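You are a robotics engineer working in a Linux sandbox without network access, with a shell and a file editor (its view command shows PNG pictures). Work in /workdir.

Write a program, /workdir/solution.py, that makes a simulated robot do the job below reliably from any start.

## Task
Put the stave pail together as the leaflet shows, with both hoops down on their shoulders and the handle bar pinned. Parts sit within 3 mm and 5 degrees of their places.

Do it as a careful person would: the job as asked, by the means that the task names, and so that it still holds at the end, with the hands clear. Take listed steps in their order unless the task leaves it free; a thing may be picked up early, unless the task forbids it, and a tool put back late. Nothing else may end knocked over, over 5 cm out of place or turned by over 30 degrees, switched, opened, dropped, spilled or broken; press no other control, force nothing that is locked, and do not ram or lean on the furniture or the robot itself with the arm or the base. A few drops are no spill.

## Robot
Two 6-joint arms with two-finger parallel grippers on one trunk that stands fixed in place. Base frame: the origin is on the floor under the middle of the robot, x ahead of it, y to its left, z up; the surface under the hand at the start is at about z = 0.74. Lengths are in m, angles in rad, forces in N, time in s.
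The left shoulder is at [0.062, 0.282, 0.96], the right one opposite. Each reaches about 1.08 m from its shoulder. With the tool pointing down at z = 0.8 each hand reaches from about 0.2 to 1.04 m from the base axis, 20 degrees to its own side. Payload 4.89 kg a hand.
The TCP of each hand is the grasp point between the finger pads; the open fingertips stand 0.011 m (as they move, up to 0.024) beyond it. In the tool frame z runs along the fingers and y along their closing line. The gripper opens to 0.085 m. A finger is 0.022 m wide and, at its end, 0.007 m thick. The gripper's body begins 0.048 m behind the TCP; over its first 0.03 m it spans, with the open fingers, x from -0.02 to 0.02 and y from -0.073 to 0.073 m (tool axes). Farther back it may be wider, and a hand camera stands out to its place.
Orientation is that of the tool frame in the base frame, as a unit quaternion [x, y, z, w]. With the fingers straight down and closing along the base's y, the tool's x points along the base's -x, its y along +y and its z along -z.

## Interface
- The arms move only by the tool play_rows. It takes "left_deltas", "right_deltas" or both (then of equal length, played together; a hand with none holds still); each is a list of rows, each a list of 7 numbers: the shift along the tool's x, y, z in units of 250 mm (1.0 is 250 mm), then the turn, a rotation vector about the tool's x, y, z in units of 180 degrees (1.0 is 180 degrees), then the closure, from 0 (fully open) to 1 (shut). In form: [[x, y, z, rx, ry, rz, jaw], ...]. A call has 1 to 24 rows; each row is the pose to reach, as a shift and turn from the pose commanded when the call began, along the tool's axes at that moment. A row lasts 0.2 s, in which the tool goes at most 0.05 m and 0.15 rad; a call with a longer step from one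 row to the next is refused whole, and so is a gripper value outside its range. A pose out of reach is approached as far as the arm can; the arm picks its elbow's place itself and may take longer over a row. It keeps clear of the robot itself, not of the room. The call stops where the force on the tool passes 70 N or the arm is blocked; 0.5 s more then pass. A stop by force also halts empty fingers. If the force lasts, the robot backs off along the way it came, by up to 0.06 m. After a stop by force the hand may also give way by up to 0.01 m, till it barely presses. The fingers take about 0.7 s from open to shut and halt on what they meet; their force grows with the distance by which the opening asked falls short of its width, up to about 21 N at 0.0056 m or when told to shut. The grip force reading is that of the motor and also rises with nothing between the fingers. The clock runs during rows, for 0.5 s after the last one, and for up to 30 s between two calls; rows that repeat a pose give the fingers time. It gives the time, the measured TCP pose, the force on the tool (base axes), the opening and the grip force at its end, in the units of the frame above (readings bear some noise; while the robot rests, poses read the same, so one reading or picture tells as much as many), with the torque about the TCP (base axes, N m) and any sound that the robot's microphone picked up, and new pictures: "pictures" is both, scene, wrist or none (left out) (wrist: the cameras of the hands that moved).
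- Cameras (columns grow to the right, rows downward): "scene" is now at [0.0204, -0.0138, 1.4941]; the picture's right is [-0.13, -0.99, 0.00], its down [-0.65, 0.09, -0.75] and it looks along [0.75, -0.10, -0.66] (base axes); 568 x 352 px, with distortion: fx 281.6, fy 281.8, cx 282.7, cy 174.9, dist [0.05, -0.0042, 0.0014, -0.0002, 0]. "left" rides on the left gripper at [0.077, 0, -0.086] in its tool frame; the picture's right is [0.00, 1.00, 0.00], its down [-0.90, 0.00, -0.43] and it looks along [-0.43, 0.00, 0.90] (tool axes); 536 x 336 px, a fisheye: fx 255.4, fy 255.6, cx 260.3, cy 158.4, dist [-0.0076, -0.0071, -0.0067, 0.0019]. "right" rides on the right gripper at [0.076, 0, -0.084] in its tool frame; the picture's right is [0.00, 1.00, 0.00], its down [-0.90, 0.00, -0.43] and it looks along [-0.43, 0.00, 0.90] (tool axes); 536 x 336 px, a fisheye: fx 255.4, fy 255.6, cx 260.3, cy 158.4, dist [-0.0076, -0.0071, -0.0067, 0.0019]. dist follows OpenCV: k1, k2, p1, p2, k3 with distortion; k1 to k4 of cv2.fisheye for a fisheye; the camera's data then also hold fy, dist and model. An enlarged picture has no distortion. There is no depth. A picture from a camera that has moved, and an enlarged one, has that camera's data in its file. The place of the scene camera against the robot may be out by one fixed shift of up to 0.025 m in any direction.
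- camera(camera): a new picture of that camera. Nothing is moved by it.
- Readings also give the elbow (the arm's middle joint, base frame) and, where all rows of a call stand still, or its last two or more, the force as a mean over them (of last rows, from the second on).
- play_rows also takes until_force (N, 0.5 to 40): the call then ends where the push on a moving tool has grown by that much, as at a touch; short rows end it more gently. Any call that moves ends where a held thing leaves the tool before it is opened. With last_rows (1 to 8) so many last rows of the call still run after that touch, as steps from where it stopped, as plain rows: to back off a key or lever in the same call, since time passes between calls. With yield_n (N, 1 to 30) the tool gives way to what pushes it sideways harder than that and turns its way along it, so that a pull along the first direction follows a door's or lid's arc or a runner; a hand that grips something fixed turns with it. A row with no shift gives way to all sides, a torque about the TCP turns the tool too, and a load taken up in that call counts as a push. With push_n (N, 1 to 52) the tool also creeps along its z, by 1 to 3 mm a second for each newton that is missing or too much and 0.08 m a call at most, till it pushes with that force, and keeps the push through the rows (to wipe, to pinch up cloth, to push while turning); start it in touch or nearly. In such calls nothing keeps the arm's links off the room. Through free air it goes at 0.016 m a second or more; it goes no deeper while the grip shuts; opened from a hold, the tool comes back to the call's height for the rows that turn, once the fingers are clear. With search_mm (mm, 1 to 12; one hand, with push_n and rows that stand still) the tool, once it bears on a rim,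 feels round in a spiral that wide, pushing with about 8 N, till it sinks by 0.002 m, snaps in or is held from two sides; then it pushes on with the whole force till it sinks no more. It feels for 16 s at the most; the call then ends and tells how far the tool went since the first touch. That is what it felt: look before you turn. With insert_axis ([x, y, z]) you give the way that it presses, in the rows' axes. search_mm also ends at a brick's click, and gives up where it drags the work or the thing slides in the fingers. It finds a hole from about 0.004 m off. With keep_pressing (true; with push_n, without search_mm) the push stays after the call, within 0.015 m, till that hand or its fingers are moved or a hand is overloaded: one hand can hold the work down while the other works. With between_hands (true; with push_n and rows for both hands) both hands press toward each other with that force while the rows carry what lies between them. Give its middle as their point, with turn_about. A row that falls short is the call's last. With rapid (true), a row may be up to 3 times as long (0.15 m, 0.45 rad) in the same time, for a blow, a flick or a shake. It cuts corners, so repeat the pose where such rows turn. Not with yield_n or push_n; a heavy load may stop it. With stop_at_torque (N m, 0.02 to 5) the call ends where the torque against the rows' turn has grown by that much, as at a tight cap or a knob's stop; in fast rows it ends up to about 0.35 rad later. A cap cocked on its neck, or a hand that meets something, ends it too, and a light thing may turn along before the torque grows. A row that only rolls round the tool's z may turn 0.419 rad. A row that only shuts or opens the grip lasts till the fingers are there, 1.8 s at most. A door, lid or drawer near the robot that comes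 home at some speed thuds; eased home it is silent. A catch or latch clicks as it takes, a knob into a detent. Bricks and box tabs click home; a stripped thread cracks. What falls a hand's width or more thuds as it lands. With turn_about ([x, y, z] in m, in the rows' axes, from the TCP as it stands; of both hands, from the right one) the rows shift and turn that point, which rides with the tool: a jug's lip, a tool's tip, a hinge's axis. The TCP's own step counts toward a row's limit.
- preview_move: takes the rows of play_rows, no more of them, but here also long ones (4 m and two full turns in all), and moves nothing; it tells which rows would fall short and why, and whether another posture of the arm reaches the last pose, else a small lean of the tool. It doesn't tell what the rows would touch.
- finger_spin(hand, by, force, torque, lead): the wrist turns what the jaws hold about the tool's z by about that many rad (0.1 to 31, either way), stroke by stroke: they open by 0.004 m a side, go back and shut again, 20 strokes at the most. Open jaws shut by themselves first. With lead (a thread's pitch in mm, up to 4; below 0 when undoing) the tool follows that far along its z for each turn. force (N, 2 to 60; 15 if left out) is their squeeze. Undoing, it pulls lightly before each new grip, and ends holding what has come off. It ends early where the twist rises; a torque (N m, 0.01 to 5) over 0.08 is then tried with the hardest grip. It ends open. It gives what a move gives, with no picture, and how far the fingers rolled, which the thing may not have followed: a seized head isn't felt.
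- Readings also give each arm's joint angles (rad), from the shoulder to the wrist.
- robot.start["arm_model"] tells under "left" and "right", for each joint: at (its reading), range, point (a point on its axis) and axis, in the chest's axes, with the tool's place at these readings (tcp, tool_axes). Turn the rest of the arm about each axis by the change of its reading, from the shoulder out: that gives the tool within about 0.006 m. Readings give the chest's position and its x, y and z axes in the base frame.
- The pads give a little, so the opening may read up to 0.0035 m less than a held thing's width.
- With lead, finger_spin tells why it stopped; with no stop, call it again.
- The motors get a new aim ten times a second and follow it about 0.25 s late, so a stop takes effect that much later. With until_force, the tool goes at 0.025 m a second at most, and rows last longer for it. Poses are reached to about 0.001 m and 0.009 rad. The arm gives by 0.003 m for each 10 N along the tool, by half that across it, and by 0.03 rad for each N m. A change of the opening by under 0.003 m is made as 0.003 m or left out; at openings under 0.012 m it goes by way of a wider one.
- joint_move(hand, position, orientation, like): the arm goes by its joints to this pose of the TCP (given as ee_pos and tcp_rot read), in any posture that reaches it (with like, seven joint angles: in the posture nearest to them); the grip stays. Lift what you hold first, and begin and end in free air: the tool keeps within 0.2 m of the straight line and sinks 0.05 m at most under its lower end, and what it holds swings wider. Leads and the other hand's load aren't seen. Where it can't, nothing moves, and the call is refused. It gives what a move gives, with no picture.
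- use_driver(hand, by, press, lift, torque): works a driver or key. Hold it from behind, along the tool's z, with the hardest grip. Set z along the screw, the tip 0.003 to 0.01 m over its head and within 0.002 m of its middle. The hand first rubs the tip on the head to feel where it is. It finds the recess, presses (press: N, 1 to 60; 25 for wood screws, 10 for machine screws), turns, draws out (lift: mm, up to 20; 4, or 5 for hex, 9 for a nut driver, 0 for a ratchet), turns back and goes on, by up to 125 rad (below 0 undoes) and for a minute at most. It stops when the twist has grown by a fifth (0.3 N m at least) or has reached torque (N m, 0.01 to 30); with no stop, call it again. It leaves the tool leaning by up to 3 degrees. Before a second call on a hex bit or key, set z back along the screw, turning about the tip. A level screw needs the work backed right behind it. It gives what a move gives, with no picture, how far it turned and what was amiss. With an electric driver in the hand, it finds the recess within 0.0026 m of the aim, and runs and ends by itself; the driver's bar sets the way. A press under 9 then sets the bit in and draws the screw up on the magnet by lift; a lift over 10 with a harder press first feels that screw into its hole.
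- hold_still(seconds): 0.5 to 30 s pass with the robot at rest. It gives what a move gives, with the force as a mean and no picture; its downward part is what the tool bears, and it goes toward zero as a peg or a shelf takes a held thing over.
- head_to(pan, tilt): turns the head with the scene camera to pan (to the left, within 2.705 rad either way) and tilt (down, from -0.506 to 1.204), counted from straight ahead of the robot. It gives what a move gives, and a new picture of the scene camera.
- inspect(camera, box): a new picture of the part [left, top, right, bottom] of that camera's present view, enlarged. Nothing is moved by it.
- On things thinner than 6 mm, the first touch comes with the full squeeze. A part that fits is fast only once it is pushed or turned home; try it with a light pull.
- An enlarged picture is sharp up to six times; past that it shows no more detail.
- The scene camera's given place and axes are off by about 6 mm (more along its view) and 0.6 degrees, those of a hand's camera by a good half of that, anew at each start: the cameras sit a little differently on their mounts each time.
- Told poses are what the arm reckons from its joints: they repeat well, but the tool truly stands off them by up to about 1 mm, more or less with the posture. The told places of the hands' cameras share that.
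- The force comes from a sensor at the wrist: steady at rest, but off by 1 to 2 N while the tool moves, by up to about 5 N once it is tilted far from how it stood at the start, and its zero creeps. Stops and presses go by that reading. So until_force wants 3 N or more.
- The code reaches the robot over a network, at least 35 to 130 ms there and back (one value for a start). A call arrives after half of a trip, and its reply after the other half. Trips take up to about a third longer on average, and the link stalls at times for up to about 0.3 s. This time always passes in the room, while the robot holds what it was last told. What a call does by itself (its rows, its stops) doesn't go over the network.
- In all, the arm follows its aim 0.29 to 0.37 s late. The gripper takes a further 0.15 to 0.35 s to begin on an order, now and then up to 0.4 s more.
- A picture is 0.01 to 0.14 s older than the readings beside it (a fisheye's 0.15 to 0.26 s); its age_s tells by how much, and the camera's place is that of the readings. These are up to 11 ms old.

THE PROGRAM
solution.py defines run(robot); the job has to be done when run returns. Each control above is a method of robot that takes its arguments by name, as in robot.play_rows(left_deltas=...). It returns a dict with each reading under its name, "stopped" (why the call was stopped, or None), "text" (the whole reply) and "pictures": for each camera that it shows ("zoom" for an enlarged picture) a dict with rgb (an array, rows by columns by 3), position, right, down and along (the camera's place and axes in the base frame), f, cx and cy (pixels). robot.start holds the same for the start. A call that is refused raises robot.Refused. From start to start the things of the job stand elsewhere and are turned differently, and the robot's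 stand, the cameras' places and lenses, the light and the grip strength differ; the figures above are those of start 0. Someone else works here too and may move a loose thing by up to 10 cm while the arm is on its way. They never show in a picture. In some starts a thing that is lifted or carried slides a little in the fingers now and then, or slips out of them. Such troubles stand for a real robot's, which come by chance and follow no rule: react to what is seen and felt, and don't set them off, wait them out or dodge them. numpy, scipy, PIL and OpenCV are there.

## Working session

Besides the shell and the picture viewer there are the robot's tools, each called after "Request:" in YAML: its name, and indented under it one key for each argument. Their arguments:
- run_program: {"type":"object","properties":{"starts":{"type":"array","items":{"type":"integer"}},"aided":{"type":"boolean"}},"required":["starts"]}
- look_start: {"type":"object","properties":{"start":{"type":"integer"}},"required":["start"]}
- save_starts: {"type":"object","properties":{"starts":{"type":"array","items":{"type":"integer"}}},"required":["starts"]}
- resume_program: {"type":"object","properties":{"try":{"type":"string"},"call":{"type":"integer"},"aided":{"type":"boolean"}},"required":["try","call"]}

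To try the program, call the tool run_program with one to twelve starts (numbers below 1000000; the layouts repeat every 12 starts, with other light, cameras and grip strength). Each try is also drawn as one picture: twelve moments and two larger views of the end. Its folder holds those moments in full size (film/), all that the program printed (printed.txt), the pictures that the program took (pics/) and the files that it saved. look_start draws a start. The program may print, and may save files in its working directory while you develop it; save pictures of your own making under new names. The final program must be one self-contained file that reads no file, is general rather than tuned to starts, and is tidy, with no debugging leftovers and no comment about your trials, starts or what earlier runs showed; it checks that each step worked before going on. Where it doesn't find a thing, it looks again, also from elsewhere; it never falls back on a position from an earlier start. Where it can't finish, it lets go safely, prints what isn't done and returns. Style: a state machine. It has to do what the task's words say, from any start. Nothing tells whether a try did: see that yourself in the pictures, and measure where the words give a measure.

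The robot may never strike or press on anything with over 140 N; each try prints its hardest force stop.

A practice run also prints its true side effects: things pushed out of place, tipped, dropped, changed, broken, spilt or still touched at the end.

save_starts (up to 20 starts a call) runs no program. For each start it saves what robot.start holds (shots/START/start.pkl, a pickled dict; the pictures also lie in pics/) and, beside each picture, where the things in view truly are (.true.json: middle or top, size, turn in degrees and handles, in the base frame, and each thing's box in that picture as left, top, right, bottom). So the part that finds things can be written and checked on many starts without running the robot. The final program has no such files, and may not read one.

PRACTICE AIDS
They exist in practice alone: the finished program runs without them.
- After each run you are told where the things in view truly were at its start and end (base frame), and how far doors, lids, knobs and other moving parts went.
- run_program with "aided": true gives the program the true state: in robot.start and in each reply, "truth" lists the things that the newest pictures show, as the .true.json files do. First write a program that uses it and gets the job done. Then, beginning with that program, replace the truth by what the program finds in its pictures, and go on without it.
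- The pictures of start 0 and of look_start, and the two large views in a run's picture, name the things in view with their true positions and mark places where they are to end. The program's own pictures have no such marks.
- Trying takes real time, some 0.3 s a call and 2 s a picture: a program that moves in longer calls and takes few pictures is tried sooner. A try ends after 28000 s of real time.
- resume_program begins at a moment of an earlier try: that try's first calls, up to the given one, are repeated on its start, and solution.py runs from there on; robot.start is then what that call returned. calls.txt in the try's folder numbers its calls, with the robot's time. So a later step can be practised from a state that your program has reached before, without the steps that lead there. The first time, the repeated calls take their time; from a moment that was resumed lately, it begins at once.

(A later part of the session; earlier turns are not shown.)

```bash
cd /workdir; cat src/g_find.py
```

```text
from f_grasp import *  # dev

# ----------------------------------------------------- finding what is there

class Grid:
    """Square cells over a rectangle of the table, into which pictures are swept at a chosen height."""

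    def __init__(self, rectangle, step):
        self.low, self.step = rectangle[0], step
        blocks = np.ceil((rectangle[1] - rectangle[0]) / step / 8).astype(int)
        self.size = tuple(8 * blocks)
        self.coarse = self.points(8 * np.moveaxis(np.indices(blocks + 2), 0, -1) - 4.5, 0.0)

    def points(self, cells, z):
        xy = self.low + self.step * np.asarray(cells)
        return np.concatenate([xy, z + 0 * xy[..., :1]], -1)

    def cells(self, pts):
        return tuple(np.clip(np.round((pts[..., :2] - self.low) / self.step).astype(int), 0, np.subtract(self.size, 1)).T)

    def pixels(self, view, z):
        return cv2.resize(view.project(self.coarse + z * EZ).astype(np.float32), None, fx=8, fy=8)[8:-8, 8:-8]

    def sweep(self, view, image, z):
        return cv2.remap(image, self.pixels(view, z), None, cv2.INTER_LINEAR)


def find_table(views, z):
    """The rectangle of the green top, as its least and greatest x and y."""
    grid = Grid(np.array([[0.2, -1.0], [1.5, 1.0]]), 5 * MM)
    green = sum(grid.sweep(v, np.minimum(colours(v)[..., TABLE], unmasked(v)), z) / 255 for v in views)
    seen = sum(grid.sweep(v, unmasked(v), z) / 255 for v in views)
    top = cv2.morphologyEx((green > 0.3 * seen + 0.1).astype(np.uint8), cv2.MORPH_OPEN, np.ones((5, 5)))
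    labels, _ = ndimage.label(cv2.dilate(top, np.ones((9, 9))))
    cells = np.argwhere((labels == np.bincount(labels[top > 0], minlength=2).argmax()) & (top > 0))
    if len(cells) < 8000:
        raise Trouble("the table is not in sight")
    return grid.points(np.percentile(cells, [0.1, 99.9], axis=0), z)[:, :2]


@cached
def edge_image(view):
    """Per pixel, in 127ths: how clearly an edge runs there, as a vector at twice the angle of its normal."""
    channels = contrast(view).astype(np.float32) / 128
    gx, gy = cv2.Sobel(channels, -1, 1, 0), cv2.Sobel(channels, -1, 0, 1)
    xx, yy, xy = (gx * gx).sum(2), (gy * gy).sum(2), (gx * gy).sum(2)
    size = np.sqrt(xx + yy) + 1e-3
    clear = ramp(size, 0.7, 3) * ramp(size / cv2.dilate(size, np.ones((3, 3))), 0.55, 0.9)
    return (127 * cv2.merge([xx - yy, 2 * xy]) * (clear / size ** 2)[..., None]).astype(np.int8)


class Layer:
    """The level edges and a tint on which the views agree, within a range of heights."""

    def __init__(self, grid, views, heights, known, tint):
        self.grid = grid
        sums = np.zeros((len(heights),) + grid.size + (4,), np.float32)
        for view in views:
            free = cv2.erode(unmasked(view) * (1 - silhouette(view, known)), np.ones((5, 5))) / np.float32(255)
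            image = np.dstack([edge_image(view) / np.float32(127), tint(colours(view)) / np.float32(255), free])
            image[..., :3] *= free[..., None]
            along = np.gradient(grid.pixels(view, heights[0]), axis=0).view(np.complex64)
            back = np.conj(along / (np.abs(along) + 1e-9)) ** 2
            for total, z in zip(sums, heights):
                swept = grid.sweep(view, image, z)
                swept.view(np.complex64)[..., :1] *= back
                total += swept
        sums /= sums[..., 3:] + 2
        best = np.hypot(sums[..., 0], sums[..., 1]).argmax(0)
        self.edges = np.take_along_axis(sums, best[None, ..., None], 0)[0, ..., :2].copy()
        self.height = np.asarray(heights)[best]
        self.tint = sums[..., 2].max(0)

    def matches(self, outline, turns, count, tinted=False):
        """Where an outline, given as a closed line of points, lies on the edges: (merit, flat pose), best first."""
        step = self.grid.step
        reach = math.ceil(np.linalg.norm(outline, axis=1).max() / step) + 1
        ends = np.vstack([outline, outline[:1]]) @ [1, 1j] / step
        line = np.concatenate([np.linspace(a, b, math.ceil(2 * abs(b - a)), endpoint=False) for a, b in zip(ends, ends[1:])])
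        along = np.conj(np.gradient(line))
        edges = np.pad(self.edges, ((reach, reach), (reach, reach), (0, 0)))
        merit, angle = np.zeros(self.grid.size), np.zeros(self.grid.size)
        for turn in turns:
            spin = np.exp(1j * turn)
            cells = np.round((line * spin).view(float).reshape(-1, 2)).astype(int) + reach
            template = np.zeros((2 * reach + 1,) * 2 + (2,), np.float32)
            np.add.at(template, tuple(cells.T), (-(along / np.abs(along) / spin) ** 2 / len(line)).view(float).reshape(-1, 2))
            found = cv2.matchTemplate(edges, template, cv2.TM_CCORR)
            if tinted:
                inside = cv2.fillConvexPoly(np.zeros(template.shape[:2], np.float32), cv2.convexHull(cells[:, ::-1]), 1)
                found *= 0.15 + 0.85 * cv2.filter2D(self.tint, -1, inside / inside.sum())
            angle[found > merit] = turn
            merit = np.maximum(merit, found)
        peaks = np.argwhere((merit == ndimage.maximum_filter(merit, 11)) & (merit > 0.04))
        peaks = sorted(map(tuple, peaks), key=lambda cell: -merit[cell])[:count]
        return [(merit[cell], pose(self.grid.points(cell, 0.0), rot(angle[cell] * EZ))) for cell in peaks]

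    def level(self, flat, outline):
        """The height of the edges under an outline."""
        cells = self.grid.cells(apply(flat, layers(*[(outline * [t, 1], 0) for t in np.linspace(0.1, 0.9, 9)])))
        return np.average(self.height[cells], weights=(self.edges[cells] ** 2).sum(1) + 1e-6)


def rectangle(length, width):
    return np.array([[-1, -1], [1, -1], [1, 1], [-1, 1]]) * [length / 2, width / 2]


def pine(classes):
    return classes[..., PINE]


def paper(classes):
    return 255 - np.maximum(classes[..., WOOD], classes[..., TABLE])


def red(classes):
    return classes[..., RED]


def nearest_views(thing, views, count=10):
    showing = [v for v in views if sample(unmasked(v), v.project(thing.middle[None]))[0] > 250]
    return sorted(showing, key=lambda v: np.linalg.norm(v.pose[:3, 3] - thing.middle))[:count]


def core(thing):
    """Points well inside a thing that is all of one piece."""
    shape = thing.shape
    return apply(thing.T, shape.middle + 0.6 * (shape.sparse[::3] - shape.middle))


def share(thing, views, colour):
    """How much of a thing's core shows this class of colour."""
    pixels = [(v, v.project(core(thing))) for v in views]
    shown = [sample(colours(v), px)[sample(unmasked(v), px) > 250, colour] for v, px in pixels]
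    return np.concatenate(shown + [[0]]).mean() / 255


def clashes(thing, others):
    close = [o for o in others if np.linalg.norm(o.middle - thing.middle) < o.shape.radius + thing.shape.radius]
    return any((o.shape.depths(apply(inv(o.T), core(thing))).min(1) < 0).mean() > 0.15 for o in close)


def turned_over(thing):
    """The thing in the poses that look much like its own."""
    about_middle = lambda turn: thing.T @ pose(thing.shape.middle, rot(turn)) @ pose(-thing.shape.middle)
    if thing.kind in STAVE_LENGTH:
        return [thing.at(about_middle(math.pi * axis)) for axis in (EX, EY, EZ)]
    if thing.kind == "bottom":
        return [thing.at(about_middle(side * FACET / 3 * EZ)) for side in (1, -1)]
    return []


def centred(kind, middle, R):
    return Thing(kind, pose(middle - R @ SHAPES[kind].middle, R))


COUNTS = {"bottom": 1, "wide": 1, "narrow": 1, "short": 10, "long": 2, "bar": 1, "pin": 1,
          "rack": 2, "block": 1, "leaflet": 1}
SEEN, SURE = 0.4, 0.52


def freedom(world, thing):
    """How a thing may differ from its pose. One that stands on the table is put exactly there and can only slide."""
    if tilt_of(thing.T) > 0.015:
        return FREE
    thing.T = pose(thing.T[:3, 3], rot(yaw_of(thing.T) * EZ))
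    height = thing.T[2, 3] + thing.shape.low[2] - world.table_z
    if abs(height) > 4 * MM:
        return UPRIGHT
    thing.T = shifted(thing.T, -height * EZ)
    return FLAT


def right_way_round(world, thing, views, others):
    guesses = [thing.at(thing.T)] + turned_over(thing)
    for guess in guesses:
        fit(guess, views, others, COARSE[1:], freedom(world, guess))
    sunk = lambda guess: max(0.0, world.table_z - 1.5 * MM - guess.skin[:, 2].min())
    return max(guesses, key=lambda guess: likeness(guess, views, others) - 15 * sunk(guess))


class Survey:
    """Adds to the world the things that a set of views shows and that it doesn't hold yet."""

    def __init__(self, world, views):
        self.world, self.views = world, views
        self.grid = Grid(world.table + [[0.005, 0.05], [-0.04, -0.05]], 2.5 * MM)

    def missing(self, *kinds):
        return sum(COUNTS[kind] - len(self.world.of_kind(kind)) for kind in kinds)

    def layer(self, heights, known, tint):
        return Layer(self.grid, self.views, self.world.table_z + np.array(heights) * MM, known, tint)

    def standing(self, kind, flat, height=0.0):
        return Thing(kind, shifted(flat, (self.world.table_z + height) * EZ))

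    def best(self, guesses, spread=FREE, reaches=COARSE):
        """Fit each guess to the pictures and give the one that they bear out best."""
        views = nearest_views(guesses[0], self.views)
        for guess in guesses:
            fit(guess, views, self.world.things, reaches, spread)
        return max(guesses, key=lambda guess: guess.score)

    def right_way_round(self, thing):
        return right_way_round(self.world, thing, nearest_views(thing, self.views), self.world.things)

    def admit(self, finds, least=SEEN):
        for thing in sorted(finds, key=lambda t: -t.score - t.shape.radius * 3):
            if thing.score > least and self.missing(thing.kind) > 0 and not clashes(thing, self.world.things):
                self.world.things.append(thing)

    def find_furniture(self):
        layer = self.layer(range(5, 30, 5), self.world.things, paper)
        found = layer.matches(rectangle(0.04, LEAFLET[0]) + [0.02, 0], np.radians(range(-40, 41, 2)), 3 * self.missing("leaflet"), True)
        self.admit([self.best([self.standing("leaflet", T)], FLAT, (20, 15, 10, 6, 4, 3)) for _, T in found], 0.25)
        found = layer.matches(rectangle(*2 * RACK[:2]), np.radians(range(0, 180, 5)), 3 * self.missing("rack"))
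        self.admit([self.best([self.standing("rack", T)], FLAT) for _, T in found], 0.25)

    def find_rings(self):
        layer = self.layer(range(5, 30, 5), self.world.of_kind("bottom", *HOOPS, *STAVE_LENGTH), paper)
        kinds = [kind for kind in ("bottom", *HOOPS) if self.missing(kind)]
        rings = [self.best([self.standing(kind, T @ turned(a * EZ)) for a in (0, 0.17, 0.35)[:1 if kind in HOOPS else 3]], FLAT)
                 for _, T in layer.matches(polygon(0.08, 48), [0], len(kinds) + 1) for kind in kinds]
        for ring in sorted(rings, key=lambda t: -t.score):
            hollow = share(ring, nearest_views(ring, self.views), TABLE) > 0.15
            apart = all(gap(ring.T, other.T)[0] > 0.03 for other in self.world.of_kind("bottom", *HOOPS))
            if apart and hollow == (ring.kind in HOOPS) and ring.score > 0.25 and self.missing(ring.kind):
                self.world.things.append(ring)

    def find_standing_staves(self):
        finds = []
        for kind, length in STAVE_LENGTH.items():
            layer = self.layer(length / MM + np.array([-2, 2.5, 7]), self.world.of_kind(*STAVE_LENGTH), pine)
            for merit, T in layer.matches(rectangle(0.038, 0.009), np.radians(range(0, 180, 15)), 3 * self.missing(kind), True):
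                foot = np.clip(layer.level(T, rectangle(0.038, 0.009)) + 2 * MM - length - self.world.table_z, 0, RACK[2])
                guesses = [self.standing(kind, T @ turned(a * EZ) @ pose(-5 * MM * EY), foot) for a in (0, math.pi)]
                if share(guesses[0], self.views, WOOD) > 0.75:
                    finds.append(self.best(guesses, UPRIGHT))
                    finds[-1].merit = merit
        self.admit(finds)
        return finds

    def find_lying_staves(self):
        layer = self.layer(range(5, 50, 5), self.world.of_kind("leaflet", *STAVE_LENGTH), pine)
        finds = []
        for kind, (width, rolls) in itertools.product(STAVE_LENGTH, ((0.039, (0,)), (0.029, (-45, 45)), (0.018, (-105, -75)))):
            outline = rectangle(STAVE_LENGTH[kind], width)
            for merit, T in layer.matches(outline, np.radians(range(0, 180, 4)), 2 * self.missing(kind), True):
                middle = T[:3, 3] + layer.level(T, outline) * EZ
                guesses = [centred(kind, middle, T[:3, :3] @ frame(EX, EY) @ rot(roll * EZ)) for roll in np.radians(rolls)]
                if share(guesses[0], nearest_views(guesses[0], self.views), WOOD) > 0.75:
                    finds.append(self.best(guesses))
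                    finds[-1].merit = merit
        finds = [self.right_way_round(t) for t in finds if t.score > 0.3 and share(t, nearest_views(t, self.views), PINE) > 0.55]
        self.admit(finds, SURE)
        return finds

    def find_small_things(self):
        layer = self.layer(range(5, 30, 5), self.world.things, red)
        h, head = BAR_SIDE / 2, 15 * MM
        side = np.array([[-BAR_END, head], [BAR_NECK, head], [BAR_NECK, h], [BAR_END, h]])
        found = layer.matches(np.vstack([side, side[::-1] * [1, -1]]), np.radians(range(0, 360, 4)), 3 * self.missing("bar"))
        self.admit([self.best([self.standing("bar", T @ turned(a * EZ), h) for a in (0, math.pi)]) for _, T in found])
        found = layer.matches(rectangle(2 * BLOCK[0], 2 * BLOCK[0]), np.radians(range(0, 90, 10)), 3 * self.missing("block"))
        self.admit([self.best([self.standing("block", T)], FLAT) for _, T in found])

    def find_pin(self):
        layer = self.layer(range(5, 55, 8), self.world.of_kind("leaflet"), red)
        redness = cv2.blur(layer.tint, (5, 5))
        spot = self.grid.points(np.unravel_index(redness.argmax(), redness.shape), self.world.table_z)
        head = (PIN_SHAFT + PIN_HEAD / 2) * EZ
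        lying = [frame(heading(a), EZ) for a in np.arange(12) * math.pi / 6]
        guesses = [Thing("pin", pose(spot + PIN_HEAD_R * EZ - R @ head, R)) for R in lying] + [Thing("pin", pose(spot))]
        pin = self.best(guesses, (0.01, 0.01, 0.004, 0.1, 0.1, 0.4))
        pin.merit = redness.max()
        self.admit([pin])
        return [pin]

    def leftovers(self):
        """Clouds of points that no view sees through and that the known things don't account for."""
        world, leaflets = self.world, self.world.of_kind("leaflet")
        grid, heights = Grid(world.table + [[0.01], [-0.02]], 5 * MM), world.table_z + np.arange(7, 200, 5) * MM
        votes = np.zeros((len(heights),) + grid.size + (3,), np.float32)
        for view in self.views:
            seen = unmasked(view)
            ground = view.on_plane(np.dstack(np.indices(seen.shape)[::-1]), world.table_z)[..., :2]
            over_table = np.all((ground > world.table[0] + 0.01) & (ground < world.table[1] - 0.01), -1)
            solid = colours(view)[..., [WOOD, RED]].max(2)
            odd = np.where(silhouette(view, leaflets), colours(view)[..., PINE], solid * over_table)
            odd *= 1 - cv2.dilate(silhouette(view, [t for t in world.things if t not in leaflets]), np.ones((5, 5)))
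            image = np.minimum(np.dstack([255 - cv2.dilate(solid, np.ones((3, 3))), odd, seen]), seen[..., None])
            for total, z in zip(votes, heights):
                total += grid.sweep(view, image, z)
        clear, odd, seen = np.moveaxis(votes, -1, 0)
        solid = (clear < 0.08 * seen) & (odd > 0.2 * seen + 255)
        cells = np.argwhere(solid)
        points = grid.points(cells[:, 1:], heights[cells[:, :1]])
        for leaflet in leaflets:
            solid[tuple(cells.T)] = leaflet.shape.depths(apply(inv(leaflet.T), points))[:, 0] > 6 * MM
        labels = ndimage.label(solid)[0][tuple(cells.T)]
        clouds = [points[labels == k] for k, size in enumerate(np.bincount(labels)) if k and size > 50]
        return [cloud for cloud in clouds if cloud[:, 2].min() < world.table_z + 0.05]

    def find_leaning_staves(self):
        finds = []
        for cloud in self.leftovers() if self.missing(*STAVE_LENGTH) else []:
            centre = cloud.mean(0)
            along, across, _ = np.linalg.svd(cloud - centre, full_matrices=False)[2]
            along *= math.copysign(1, along[2])
            low, high = np.percentile((cloud - centre) @ along, [1, 99])
            for kind, length in STAVE_LENGTH.items():
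                if self.missing(kind) and high - low > 0.05:
                    guesses = [centred(kind, centre + t * along, frame(along, across) @ rot(roll * EZ))
                               for t in (low + length / 2, (low + high) / 2, high - length / 2) for roll in (0, 0.8, 1.6, 2.4)]
                    finds.append(self.right_way_round(self.best(guesses, reaches=(14, 10) + COARSE)))
        self.admit(finds, SURE)
        return finds

    def calibrate(self):
        """Fit all things and the cameras' mounts together."""
        unknowns = [Unknown([thing], freedom(self.world, thing)) for thing in self.world.things]
        adjust(unknowns, self.views, reaches=(6, 4, 3, 2, 1.5, 1.5), camera="mount")

    def review(self):
        """Settle which way round each thing is, now that all that hides it is known."""
        things = self.world.things
        adjust([Unknown([thing], freedom(self.world, thing)) for thing in things], self.views, (), FINE, "jitter")
        for k, thing in enumerate(things):
            others = things[:k] + things[k + 1:]
            thing.T = right_way_round(self.world, thing, nearest_views(thing, self.views, 14), others).T

    def note_clutter(self):
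        points = np.vstack(self.leftovers() + [np.zeros((0, 3))])
        for leaflet in self.world.of_kind("leaflet"):
            points = points[leaflet.shape.depths(apply(inv(leaflet.T), points))[:, 0] > 0.035]
        self.world.clutter = thinned(points, 8 * MM)
```

```bash
cd /workdir; cat src/h_job.py
```

```text
from g_find import *  # dev

# --------------------------------------------------------------------- pail

LONG_SLOTS, FAR_SLOTS, NEAR_SLOTS = (0, 6), (7, 8, 9, 10, 11), (1, 2, 3, 4, 5)
STEPS = [("long", LONG_SLOTS), ("short", FAR_SLOTS), ("short", NEAR_SLOTS),
         ("wide", ("wide",)), ("narrow", ("narrow",)), ("bar", ("bar",)), ("pin", ("pin",))]
STAVE_TOP = FLOOR + STAVE_LENGTH["short"]
HOOP_Z = {"wide": FLOOR + SHOULDERS[0], "narrow": FLOOR + SHOULDERS[1]}
BAR_Y = STAVE_RADII[2] + 1.5 * MM + BAR_NECK


class Pail:
    """The bottom and the parts put on it so far. The bottom's y points to the left long stave."""

    def __init__(self, bottom):
        self.bottom = bottom
        self.parts = {}

    @property
    def members(self):
        return [self.bottom, *self.parts.values()]

    @property
    def points(self):
        return np.vstack([t.skin[::60] for t in self.members])

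    def landmarks(self, kind):
        """What a hand's camera should take in to line up a part of this kind."""
        if kind in STAVE_LENGTH:
            return self.bottom.skin[::200]
        if kind == "pin":
            return apply(self.parts["bar"].T, cuboid((0.03, BAR_END), (-0.02, 0.02), (0,)))
        return apply(self.bottom.T, layers((polygon(STAVE_RADII[2], 12), STAVE_TOP), (polygon(STAVE_RADII[2], 2, math.pi / 2), 0.19)))

    def next_step(self):
        for kind, slots in STEPS:
            free = [slot for slot in slots if slot not in self.parts]
            if free:
                return kind, free
        return None, []

    def place(self, slot):
        """Where the part for a slot is to end."""
        T = self.bottom.T
        if slot in HOOPS:
            return T @ pose(HOOP_Z[slot] * EZ)
        if slot == "bar":
            return T @ pose([0, BAR_Y, FLOOR + EYE_Z], rot(-math.pi / 2 * EZ))
        if slot == "pin":
            return pose(apply(self.parts["bar"].T, BAR_HOLE * EX) + (BAR_SIDE / 2 - PIN_SHAFT) * EZ, T[:3, :3])
        return T @ turned(slot * FACET * EZ) @ pose([0, APOTHEM + 0.4 * MM, FLOOR])

    @property
    def staves(self):
        return {slot: part for slot, part in self.parts.items() if part.kind in STAVE_LENGTH}

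    def stray(self, slot):
        """How far a stave is from its place: at its middle, or about half of that at its top."""
        stave = self.parts[slot]
        marks = np.array([stave.shape.middle, stave.shape.middle * [1, 1, 2]])
        return (np.linalg.norm(apply(stave.T, marks) - apply(self.place(slot), marks), axis=1) * [1, 0.55]).max()

    def bar_pose(self):
        """The bar's place, in line with the holes as they now stand."""
        T = self.place("bar")
        left, right = (apply(self.parts[slot].T, np.array([0, 5 * MM, EYE_Z])) for slot in LONG_SLOTS)
        along = unit(right - left)
        return pose(left + along * (along @ (T[:3, 3] - left)), frame(along, T[:3, 2])[:, [2, 1, 0]] * [1, -1, 1])

    def stave_seats(self, slot, free):
        T = self.place(slot)
        hover = T @ pose(19 * MM * EZ)
        beside = [self.parts.get((slot + side) % FACETS) for side in (1, -1)]
        cost = 3.0 * (all(beside) and len(free) > 1) + 1.0 * (not any(p and p.kind == "long" for p in beside))
        starts = [(hover @ pose([0, 0.025, 0.006]), 0.4), (hover @ pose(0.115 * EZ), 0.8)]
        if not any(beside):
            starts.append((hover @ pose(0.012 * EZ), 0.0))
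        for side, part in zip((1, -1), beside):
            if any(beside) and not part:
                starts.append((self.place(slot + 0.5 * side) @ pose(0.027 * EZ), 0.0))
        return [Seat(slot, [start, hover, T], cost + extra) for start, extra in starts]

    def seats(self, kind, free):
        if kind in STAVE_LENGTH:
            return [seat for slot in free for seat in self.stave_seats(slot, free)]
        T = self.place(kind)
        if kind == "bar":
            travel = BAR_END - BAR_Y + STAVE_RADII[2]
            ends = [T, T @ turned(math.pi * EX)]
            return [Seat(kind, [end @ pose(-(travel + back) * EX) for back in (0.015, 0.004)] + [end]) for end in ends]
        ends = [T @ turned(k * math.pi / 12 * EZ) for k in range(24)]
        if kind == "pin":
            return [Seat(kind, [shifted(end, (PIN_SHAFT + up) * EZ) for up in (0.02, 0.004)] + [end]) for end in ends]
        height = HOOPS[kind][1]
        heights = [FLOOR + STAVE_LENGTH["long"] + 0.012, STAVE_TOP + 0.004, STAVE_TOP + 0.0035 + PINCH[kind] - height]
        ends += [end @ pose(height * EZ, rot(math.pi * EX)) for end in ends]
        return [Seat(kind, [shifted(end, (z - HOOP_Z[kind]) * EZ) for z in heights]) for end in ends]


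# ------------------------------------------------------------- state machine

IN_HAND = (0.004, 0.0005, 0.004, 0.02, 0.08, 0.02)
NUDGED = (0.004, 0.004, 0.0003, 0.002, 0.002, 0.03)
LEANING = (0.001, 0.0005, 0.0003, 0.04, 0.012, 0.02)
RESTING = (0.001, 0.001, 0.001, 0.004, 0.004, 0.001)
ASTRAY = 1.6 * MM


class Job:
    """Each state is a method that does one step and gives the next state."""

    def __init__(self, robot):
        self.rig = Rig(robot)
        self.world = World()
        self.pail = None
        self.plan = None
        self.arm = None
        self.mended = 0

    def run(self):
        state = self.survey
        while state:
            state = state()

    # ---- helpers

    def space(self, arm, skip=()):
        return Space(self.world, [arm.load, *skip], self.rig.other(arm))

    def travel(self, arm, goal):
        if max(gap(arm.T, goal)) > 0.002:
            self.rig.run(arm, Route(self.space(arm), arm, goal).rows())

    def make_room(self, arm):
        other = self.rig.other(arm)
        self.travel(other, home_pose(other))

    def stand_off(self, arm, T, direction, distances):
        """The first pose along a direction that is well clear of the things, else the farthest that can be had."""
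        space, best = self.space(arm), shifted(T, distances[0] * direction)
        carried = apply(arm.grip, arm.load.shape.sparse) if arm.load else None
        width = arm.width if arm.load else arm.opening
        before = -math.inf
        for distance in distances:
            goal = shifted(T, distance * direction)
            clearance = space.gaps(arm.kin, arm.joints(goal), width, carried)[0][0]
            if not arm.reaches(goal) or clearance < min(before - MM, 5 * MM):
                break
            best, before = goal, clearance
            if clearance > 0.016:
                break
        return best

    def look(self, arm, points, context=np.zeros((0, 3))):
        """Enlarged views of the points from all cameras; the far ones take in the context too."""
        wide = np.vstack([points, context])
        return self.rig.zoom(arm.side, points) + self.rig.zoom("scene", wide) + self.rig.zoom(self.rig.other(arm).side, wide)

    def held(self, arm):
        return Unknown([arm.load], IN_HAND, arm.T @ pose(0.01 * EZ))

    def measure_load(self, arm, with_pail=False):
        """Find how the load lies in the hand, and where the pail stands against it."""
        load = arm.load
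        unknowns = [self.held(arm)]
        if with_pail:
            unknowns.append(Unknown(self.pail.members, NUDGED))
            views = self.look(arm, np.vstack([load.skin[::20], self.pail.landmarks(load.kind)]), self.pail.points)
        else:
            views = self.look(arm, load.skin[::20])
        adjust(unknowns, views, self.world.things, (6, 4, 2.5, 1.5, 1.2, 1.0), "jitter")
        arm.grip = inv(arm.T) @ load.T
        if load.score < SEEN:
            raise Trouble(f"the {load.kind} part is not seen in the hand")
        return views

    def grasp(self, arm, thing, grasp, T):
        self.rig.slide(arm, backed(T, 0.022))
        if self.rig.feel(arm, T, force=6):
            raise Trouble(f"the fingers met something on the way to the {thing.kind} part")
        self.rig.set_jaws(arm, 0.0)
        if abs(arm.width - grasp.width) > 3 * MM:
            raise Trouble(f"the fingers did not close on the {thing.kind} part")

    def release(self, arm, play=RELEASE):
        arm.load = None
        self.rig.set_jaws(arm, arm.width + play)
        self.rig.slide(arm, self.stand_off(arm, arm.T, -arm.T[:3, 2], (0.04, 0.06, 0.09, 0.12)))

    def seats(self):
        kind, free = self.pail.next_step()
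        seats = self.pail.seats(kind, free)
        if kind == "bar":
            holds = plan_holds(self.world, self.rig.arms, self.pail.parts[0], brace_grasps())
            seats = [Seat(kind, seat.way, hold.cost, hold) for seat in seats for hold in holds]
        return seats

    def take_hold(self, hold):
        """Grip a stave where it stands in the pail."""
        arm, stave = hold.arm, hold.thing
        arm.opening = hold.opening
        T = stave.T @ hold.grasp.T
        self.travel(arm, self.stand_off(arm, T, -T[:3, 2], (0.04, 0.08, 0.12)))
        self.measure_pail(self.look(arm, stave.skin[::20], self.pail.points))
        self.grasp(arm, stave, hold.grasp, stave.T @ hold.grasp.T)
        arm.load, arm.grip = stave, inv(hold.grasp.T)

    def set_upright(self, arm):
        slot = next(slot for slot, part in self.pail.parts.items() if part is arm.load)
        self.rig.feel(arm, arm.holding(self.pail.place(slot)), force=12)

    def measure_pail(self, views):
        """Find the pail, and then each of its parts by itself."""
        pail, things = self.pail, self.world.things
        adjust([Unknown(pail.members, NUDGED)], views, things, COARSE[1:], "jitter")
        for slot, stave in pail.staves.items():
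            tries = []
            for lean in (0, 0.03, 0.06, 0.09, -0.02):
                stave.T = pail.place(slot) @ turned(lean * EX)
                tries.append((fit(stave, views, things, FINE, LEANING, stave.T) - 2 * abs(lean), stave.T))
            stave.T = max(tries, key=lambda pair: pair[0])[1]
        unknowns = [Unknown([pail.bottom], NUDGED)] + [Unknown([t], LEANING, t.T) for t in pail.staves.values()]
        unknowns += [Unknown([t], RESTING if t.kind in HOOPS else FREE) for t in pail.members[len(unknowns):]]
        adjust(unknowns, views, things, FINE[1:], "jitter")

    # ---- states

    def choose(self):
        kind, free = self.pail.next_step()
        if not kind:
            return self.finish
        loose = [t for t in self.world.of_kind(kind) if t not in self.pail.members]
        self.plan = plan_fetch(self.world, self.rig.arms, loose, self.seats())
        if not self.plan:
            raise Trouble(f"no {kind} part can be taken")
        self.arm = self.plan.arm
        return self.pick

    def pick(self):
        arm, thing, grasp = self.arm, self.plan.thing, self.plan.grasp
        self.make_room(arm)
        arm.opening = self.plan.opening
        start = self.stand_off(arm, thing.T @ grasp.T, -(thing.T @ grasp.T)[:3, 2], (0.05, 0.08, 0.11, 0.14))
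        self.travel(arm, start)
        views = self.look(arm, thing.skin[::20])
        adjust([Unknown([thing], (0.004, 0.004, 0.001, 0.01, 0.01, 0.08))], views, self.world.things, camera="jitter")
        if thing.score < SEEN:
            raise Trouble(f"the {thing.kind} part is not where it was")
        T = thing.T @ grasp.T
        self.rig.slide(arm, backed(T, gap(start, T)[0]))
        self.grasp(arm, thing, grasp, T)
        arm.load, arm.grip = thing, inv(grasp.T)
        self.rig.slide(arm, self.stand_off(arm, arm.T, EZ, (0.03, 0.06, 0.1, 0.14)))
        self.measure_load(arm)
        return self.carry if grasp.final else self.hand_over

    def hand_over(self):
        giver, taker, thing = self.arm, self.rig.other(self.arm), self.arm.load
        x = self.world.table[0, 0] + 0.1
        places = [np.array([x, self.pail.bottom.T[1, 3] + y, 1.02]) for y in (-0.17, 0.17)]
        relay = plan_relay(self.world, giver, taker, self.seats(), places)
        if not relay:
            raise Trouble("no way to hand the part over")
        self.travel(giver, giver.holding(relay.held))
        taker.opening = relay.grasp.width + 20 * MM
        self.travel(taker, backed(thing.T @ relay.grasp.T, 0.06))
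        views = self.look(giver, thing.skin[::20]) + self.rig.zoom(taker.side, thing.skin[::20])
        adjust([self.held(giver)], views, self.world.things, camera="jitter")
        giver.grip = inv(giver.T) @ thing.T
        T = thing.T @ relay.grasp.T
        self.rig.slide(taker, backed(T, 0.06))
        self.grasp(taker, thing, relay.grasp, T)
        giver.load, taker.load, taker.grip = None, thing, inv(relay.grasp.T)
        self.rig.set_jaws(giver, giver.width + 12 * MM)
        self.rig.slide(giver, backed(giver.T, 0.06))
        self.arm = taker
        self.make_room(taker)
        self.measure_load(taker)
        return self.carry

    def carry(self):
        arm = self.arm
        seating = plan_seat(Space(self.world, [arm.load]), arm, arm.load.shape, inv(arm.grip), arm.width, self.seats())
        if not seating:
            raise Trouble("the part can't be seated as it is held")
        self.way = inv(self.pail.bottom.T) @ seating.seat.way
        self.slot, self.helper = seating.seat.name, seating.seat.helper
        self.travel(arm, arm.holding(seating.seat.way[0]))
        self.measure_load(arm, with_pail=True)
        return {"wide": self.lay_hoop, "narrow": self.lay_hoop, "bar": self.thread_bar, "pin": self.set_pin}.get(self.slot, self.set_stave)

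    def goal(self, k):
        return self.arm.holding(self.pail.bottom.T @ self.way[k])

    def set_stave(self):
        arm, stave = self.arm, self.arm.load
        self.rig.slide(arm, self.goal(0), step=0.01)
        self.rig.feel(arm, self.goal(1), shifted(self.goal(2), -2 * MM * EZ), force=6)
        high = stave.T[2, 3] - self.pail.place(self.slot)[2, 3]
        if high > 2.5 * MM:
            raise Trouble("the stave stops short of the groove's floor")
        return self.let_go()

    def let_go(self, play=RELEASE):
        part = self.arm.load
        self.release(self.arm, play)
        part.T = self.pail.place(self.slot) if self.slot not in ("bar", "pin") else part.T
        self.pail.parts[self.slot] = part
        return self.inspect

    def inspect(self):
        pail = self.pail
        self.measure_pail(self.look(self.arm, pail.points[::4] if "wide" in pail.parts else pail.landmarks("short"), pail.points))
        self.slot = max(pail.staves, key=pail.stray)
        if pail.stray(self.slot) > ASTRAY and len(pail.parts) in (2, 7, 12, 13, 14, 15) and self.mended < 5:
            self.mended += 1
            return self.spread if self.slot in LONG_SLOTS and "wide" in pail.parts else self.straighten
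        return self.choose

    def straighten(self):
        stave = self.pail.parts[self.slot]
        holds = plan_holds(self.world, self.rig.arms, stave, crown_grasps(stave.kind))
        if not holds:
            raise Trouble("a stave stands askew and can't be reached")
        self.arm = holds[0].arm
        self.make_room(self.arm)
        self.take_hold(holds[0])
        self.set_upright(self.arm)
        return self.let_go()

    def spread(self):
        """Under the hoops one long stave follows the other, so both are set upright together."""
        holds = [plan_holds(self.world, self.rig.arms, self.pail.parts[slot], brace_grasps()) for slot in LONG_SLOTS]
        pairs = [(a, b) for a, b in itertools.product(*holds) if a.stance.leaves_room(b.arm, b.stance.T, OPEN, 0.012)]
        if not pairs:
            raise Trouble("the long staves lean and can't be reached")
        pair = min(pairs, key=lambda pair: pair[0].cost + pair[1].cost)
        self.make_room(pair[0].arm)
        for hold in pair:
            self.take_hold(hold)
        for arm in self.rig.arms:
            self.set_upright(arm)
        for arm in self.rig.arms:
            self.release(arm)
        return self.inspect

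    def lay_hoop(self):
        arm = self.arm
        self.rig.slide(arm, self.goal(0), step=0.01)
        if self.rig.feel(arm, self.goal(1)):
            raise Trouble("the hoop meets the long staves")
        self.measure_load(arm, with_pail=True)
        if self.rig.feel(arm, self.goal(1), self.goal(2)):
            raise Trouble("the hoop meets the short staves")
        return self.let_go(37 * MM)

    def thread_bar(self):
        arm, helper = self.arm, self.helper.arm
        self.take_hold(self.helper)
        self.set_upright(helper)
        self.rig.slide(arm, self.goal(0), self.goal(1), step=0.01)
        stave = helper.load
        views = self.look(arm, np.vstack([arm.load.skin[::20], stave.skin[::40]]), self.pail.points)
        rest = [t for t in self.pail.members if t is not stave]
        adjust([self.held(arm), Unknown([stave], LEANING, stave.T), Unknown(rest, NUDGED)], views, self.world.things, FINE, "jitter")
        for hand in (arm, helper):
            hand.grip = inv(hand.T) @ hand.load.T
        lined_up = self.pail.bar_pose() @ inv(self.pail.place("bar"))
        way = [lined_up @ self.goal(k) for k in (1, 2)]
        self.rig.slide(arm, way[0], step=0.005)
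        if self.rig.feel(arm, way[1], force=9) and gap(arm.T, way[1])[0] > 2 * MM:
            raise Trouble("the bar sticks")
        self.let_go()
        self.release(helper)
        return self.inspect

    def set_pin(self):
        arm, pin = self.arm, self.arm.load
        self.rig.slide(arm, self.goal(0), self.goal(1), step=0.01)
        self.measure_load(arm, with_pail=True)
        self.rig.feel(arm, self.goal(1), shifted(self.goal(2), -1 * MM * EZ), force=4)
        if pin.T[2, 3] - self.pail.place("pin")[2, 3] > 2.5 * MM:
            raise Trouble("the pin stops short")
        return self.let_go()

    def finish(self):
        for arm in self.rig.arms:
            self.travel(arm, home_pose(arm))
        return None
```

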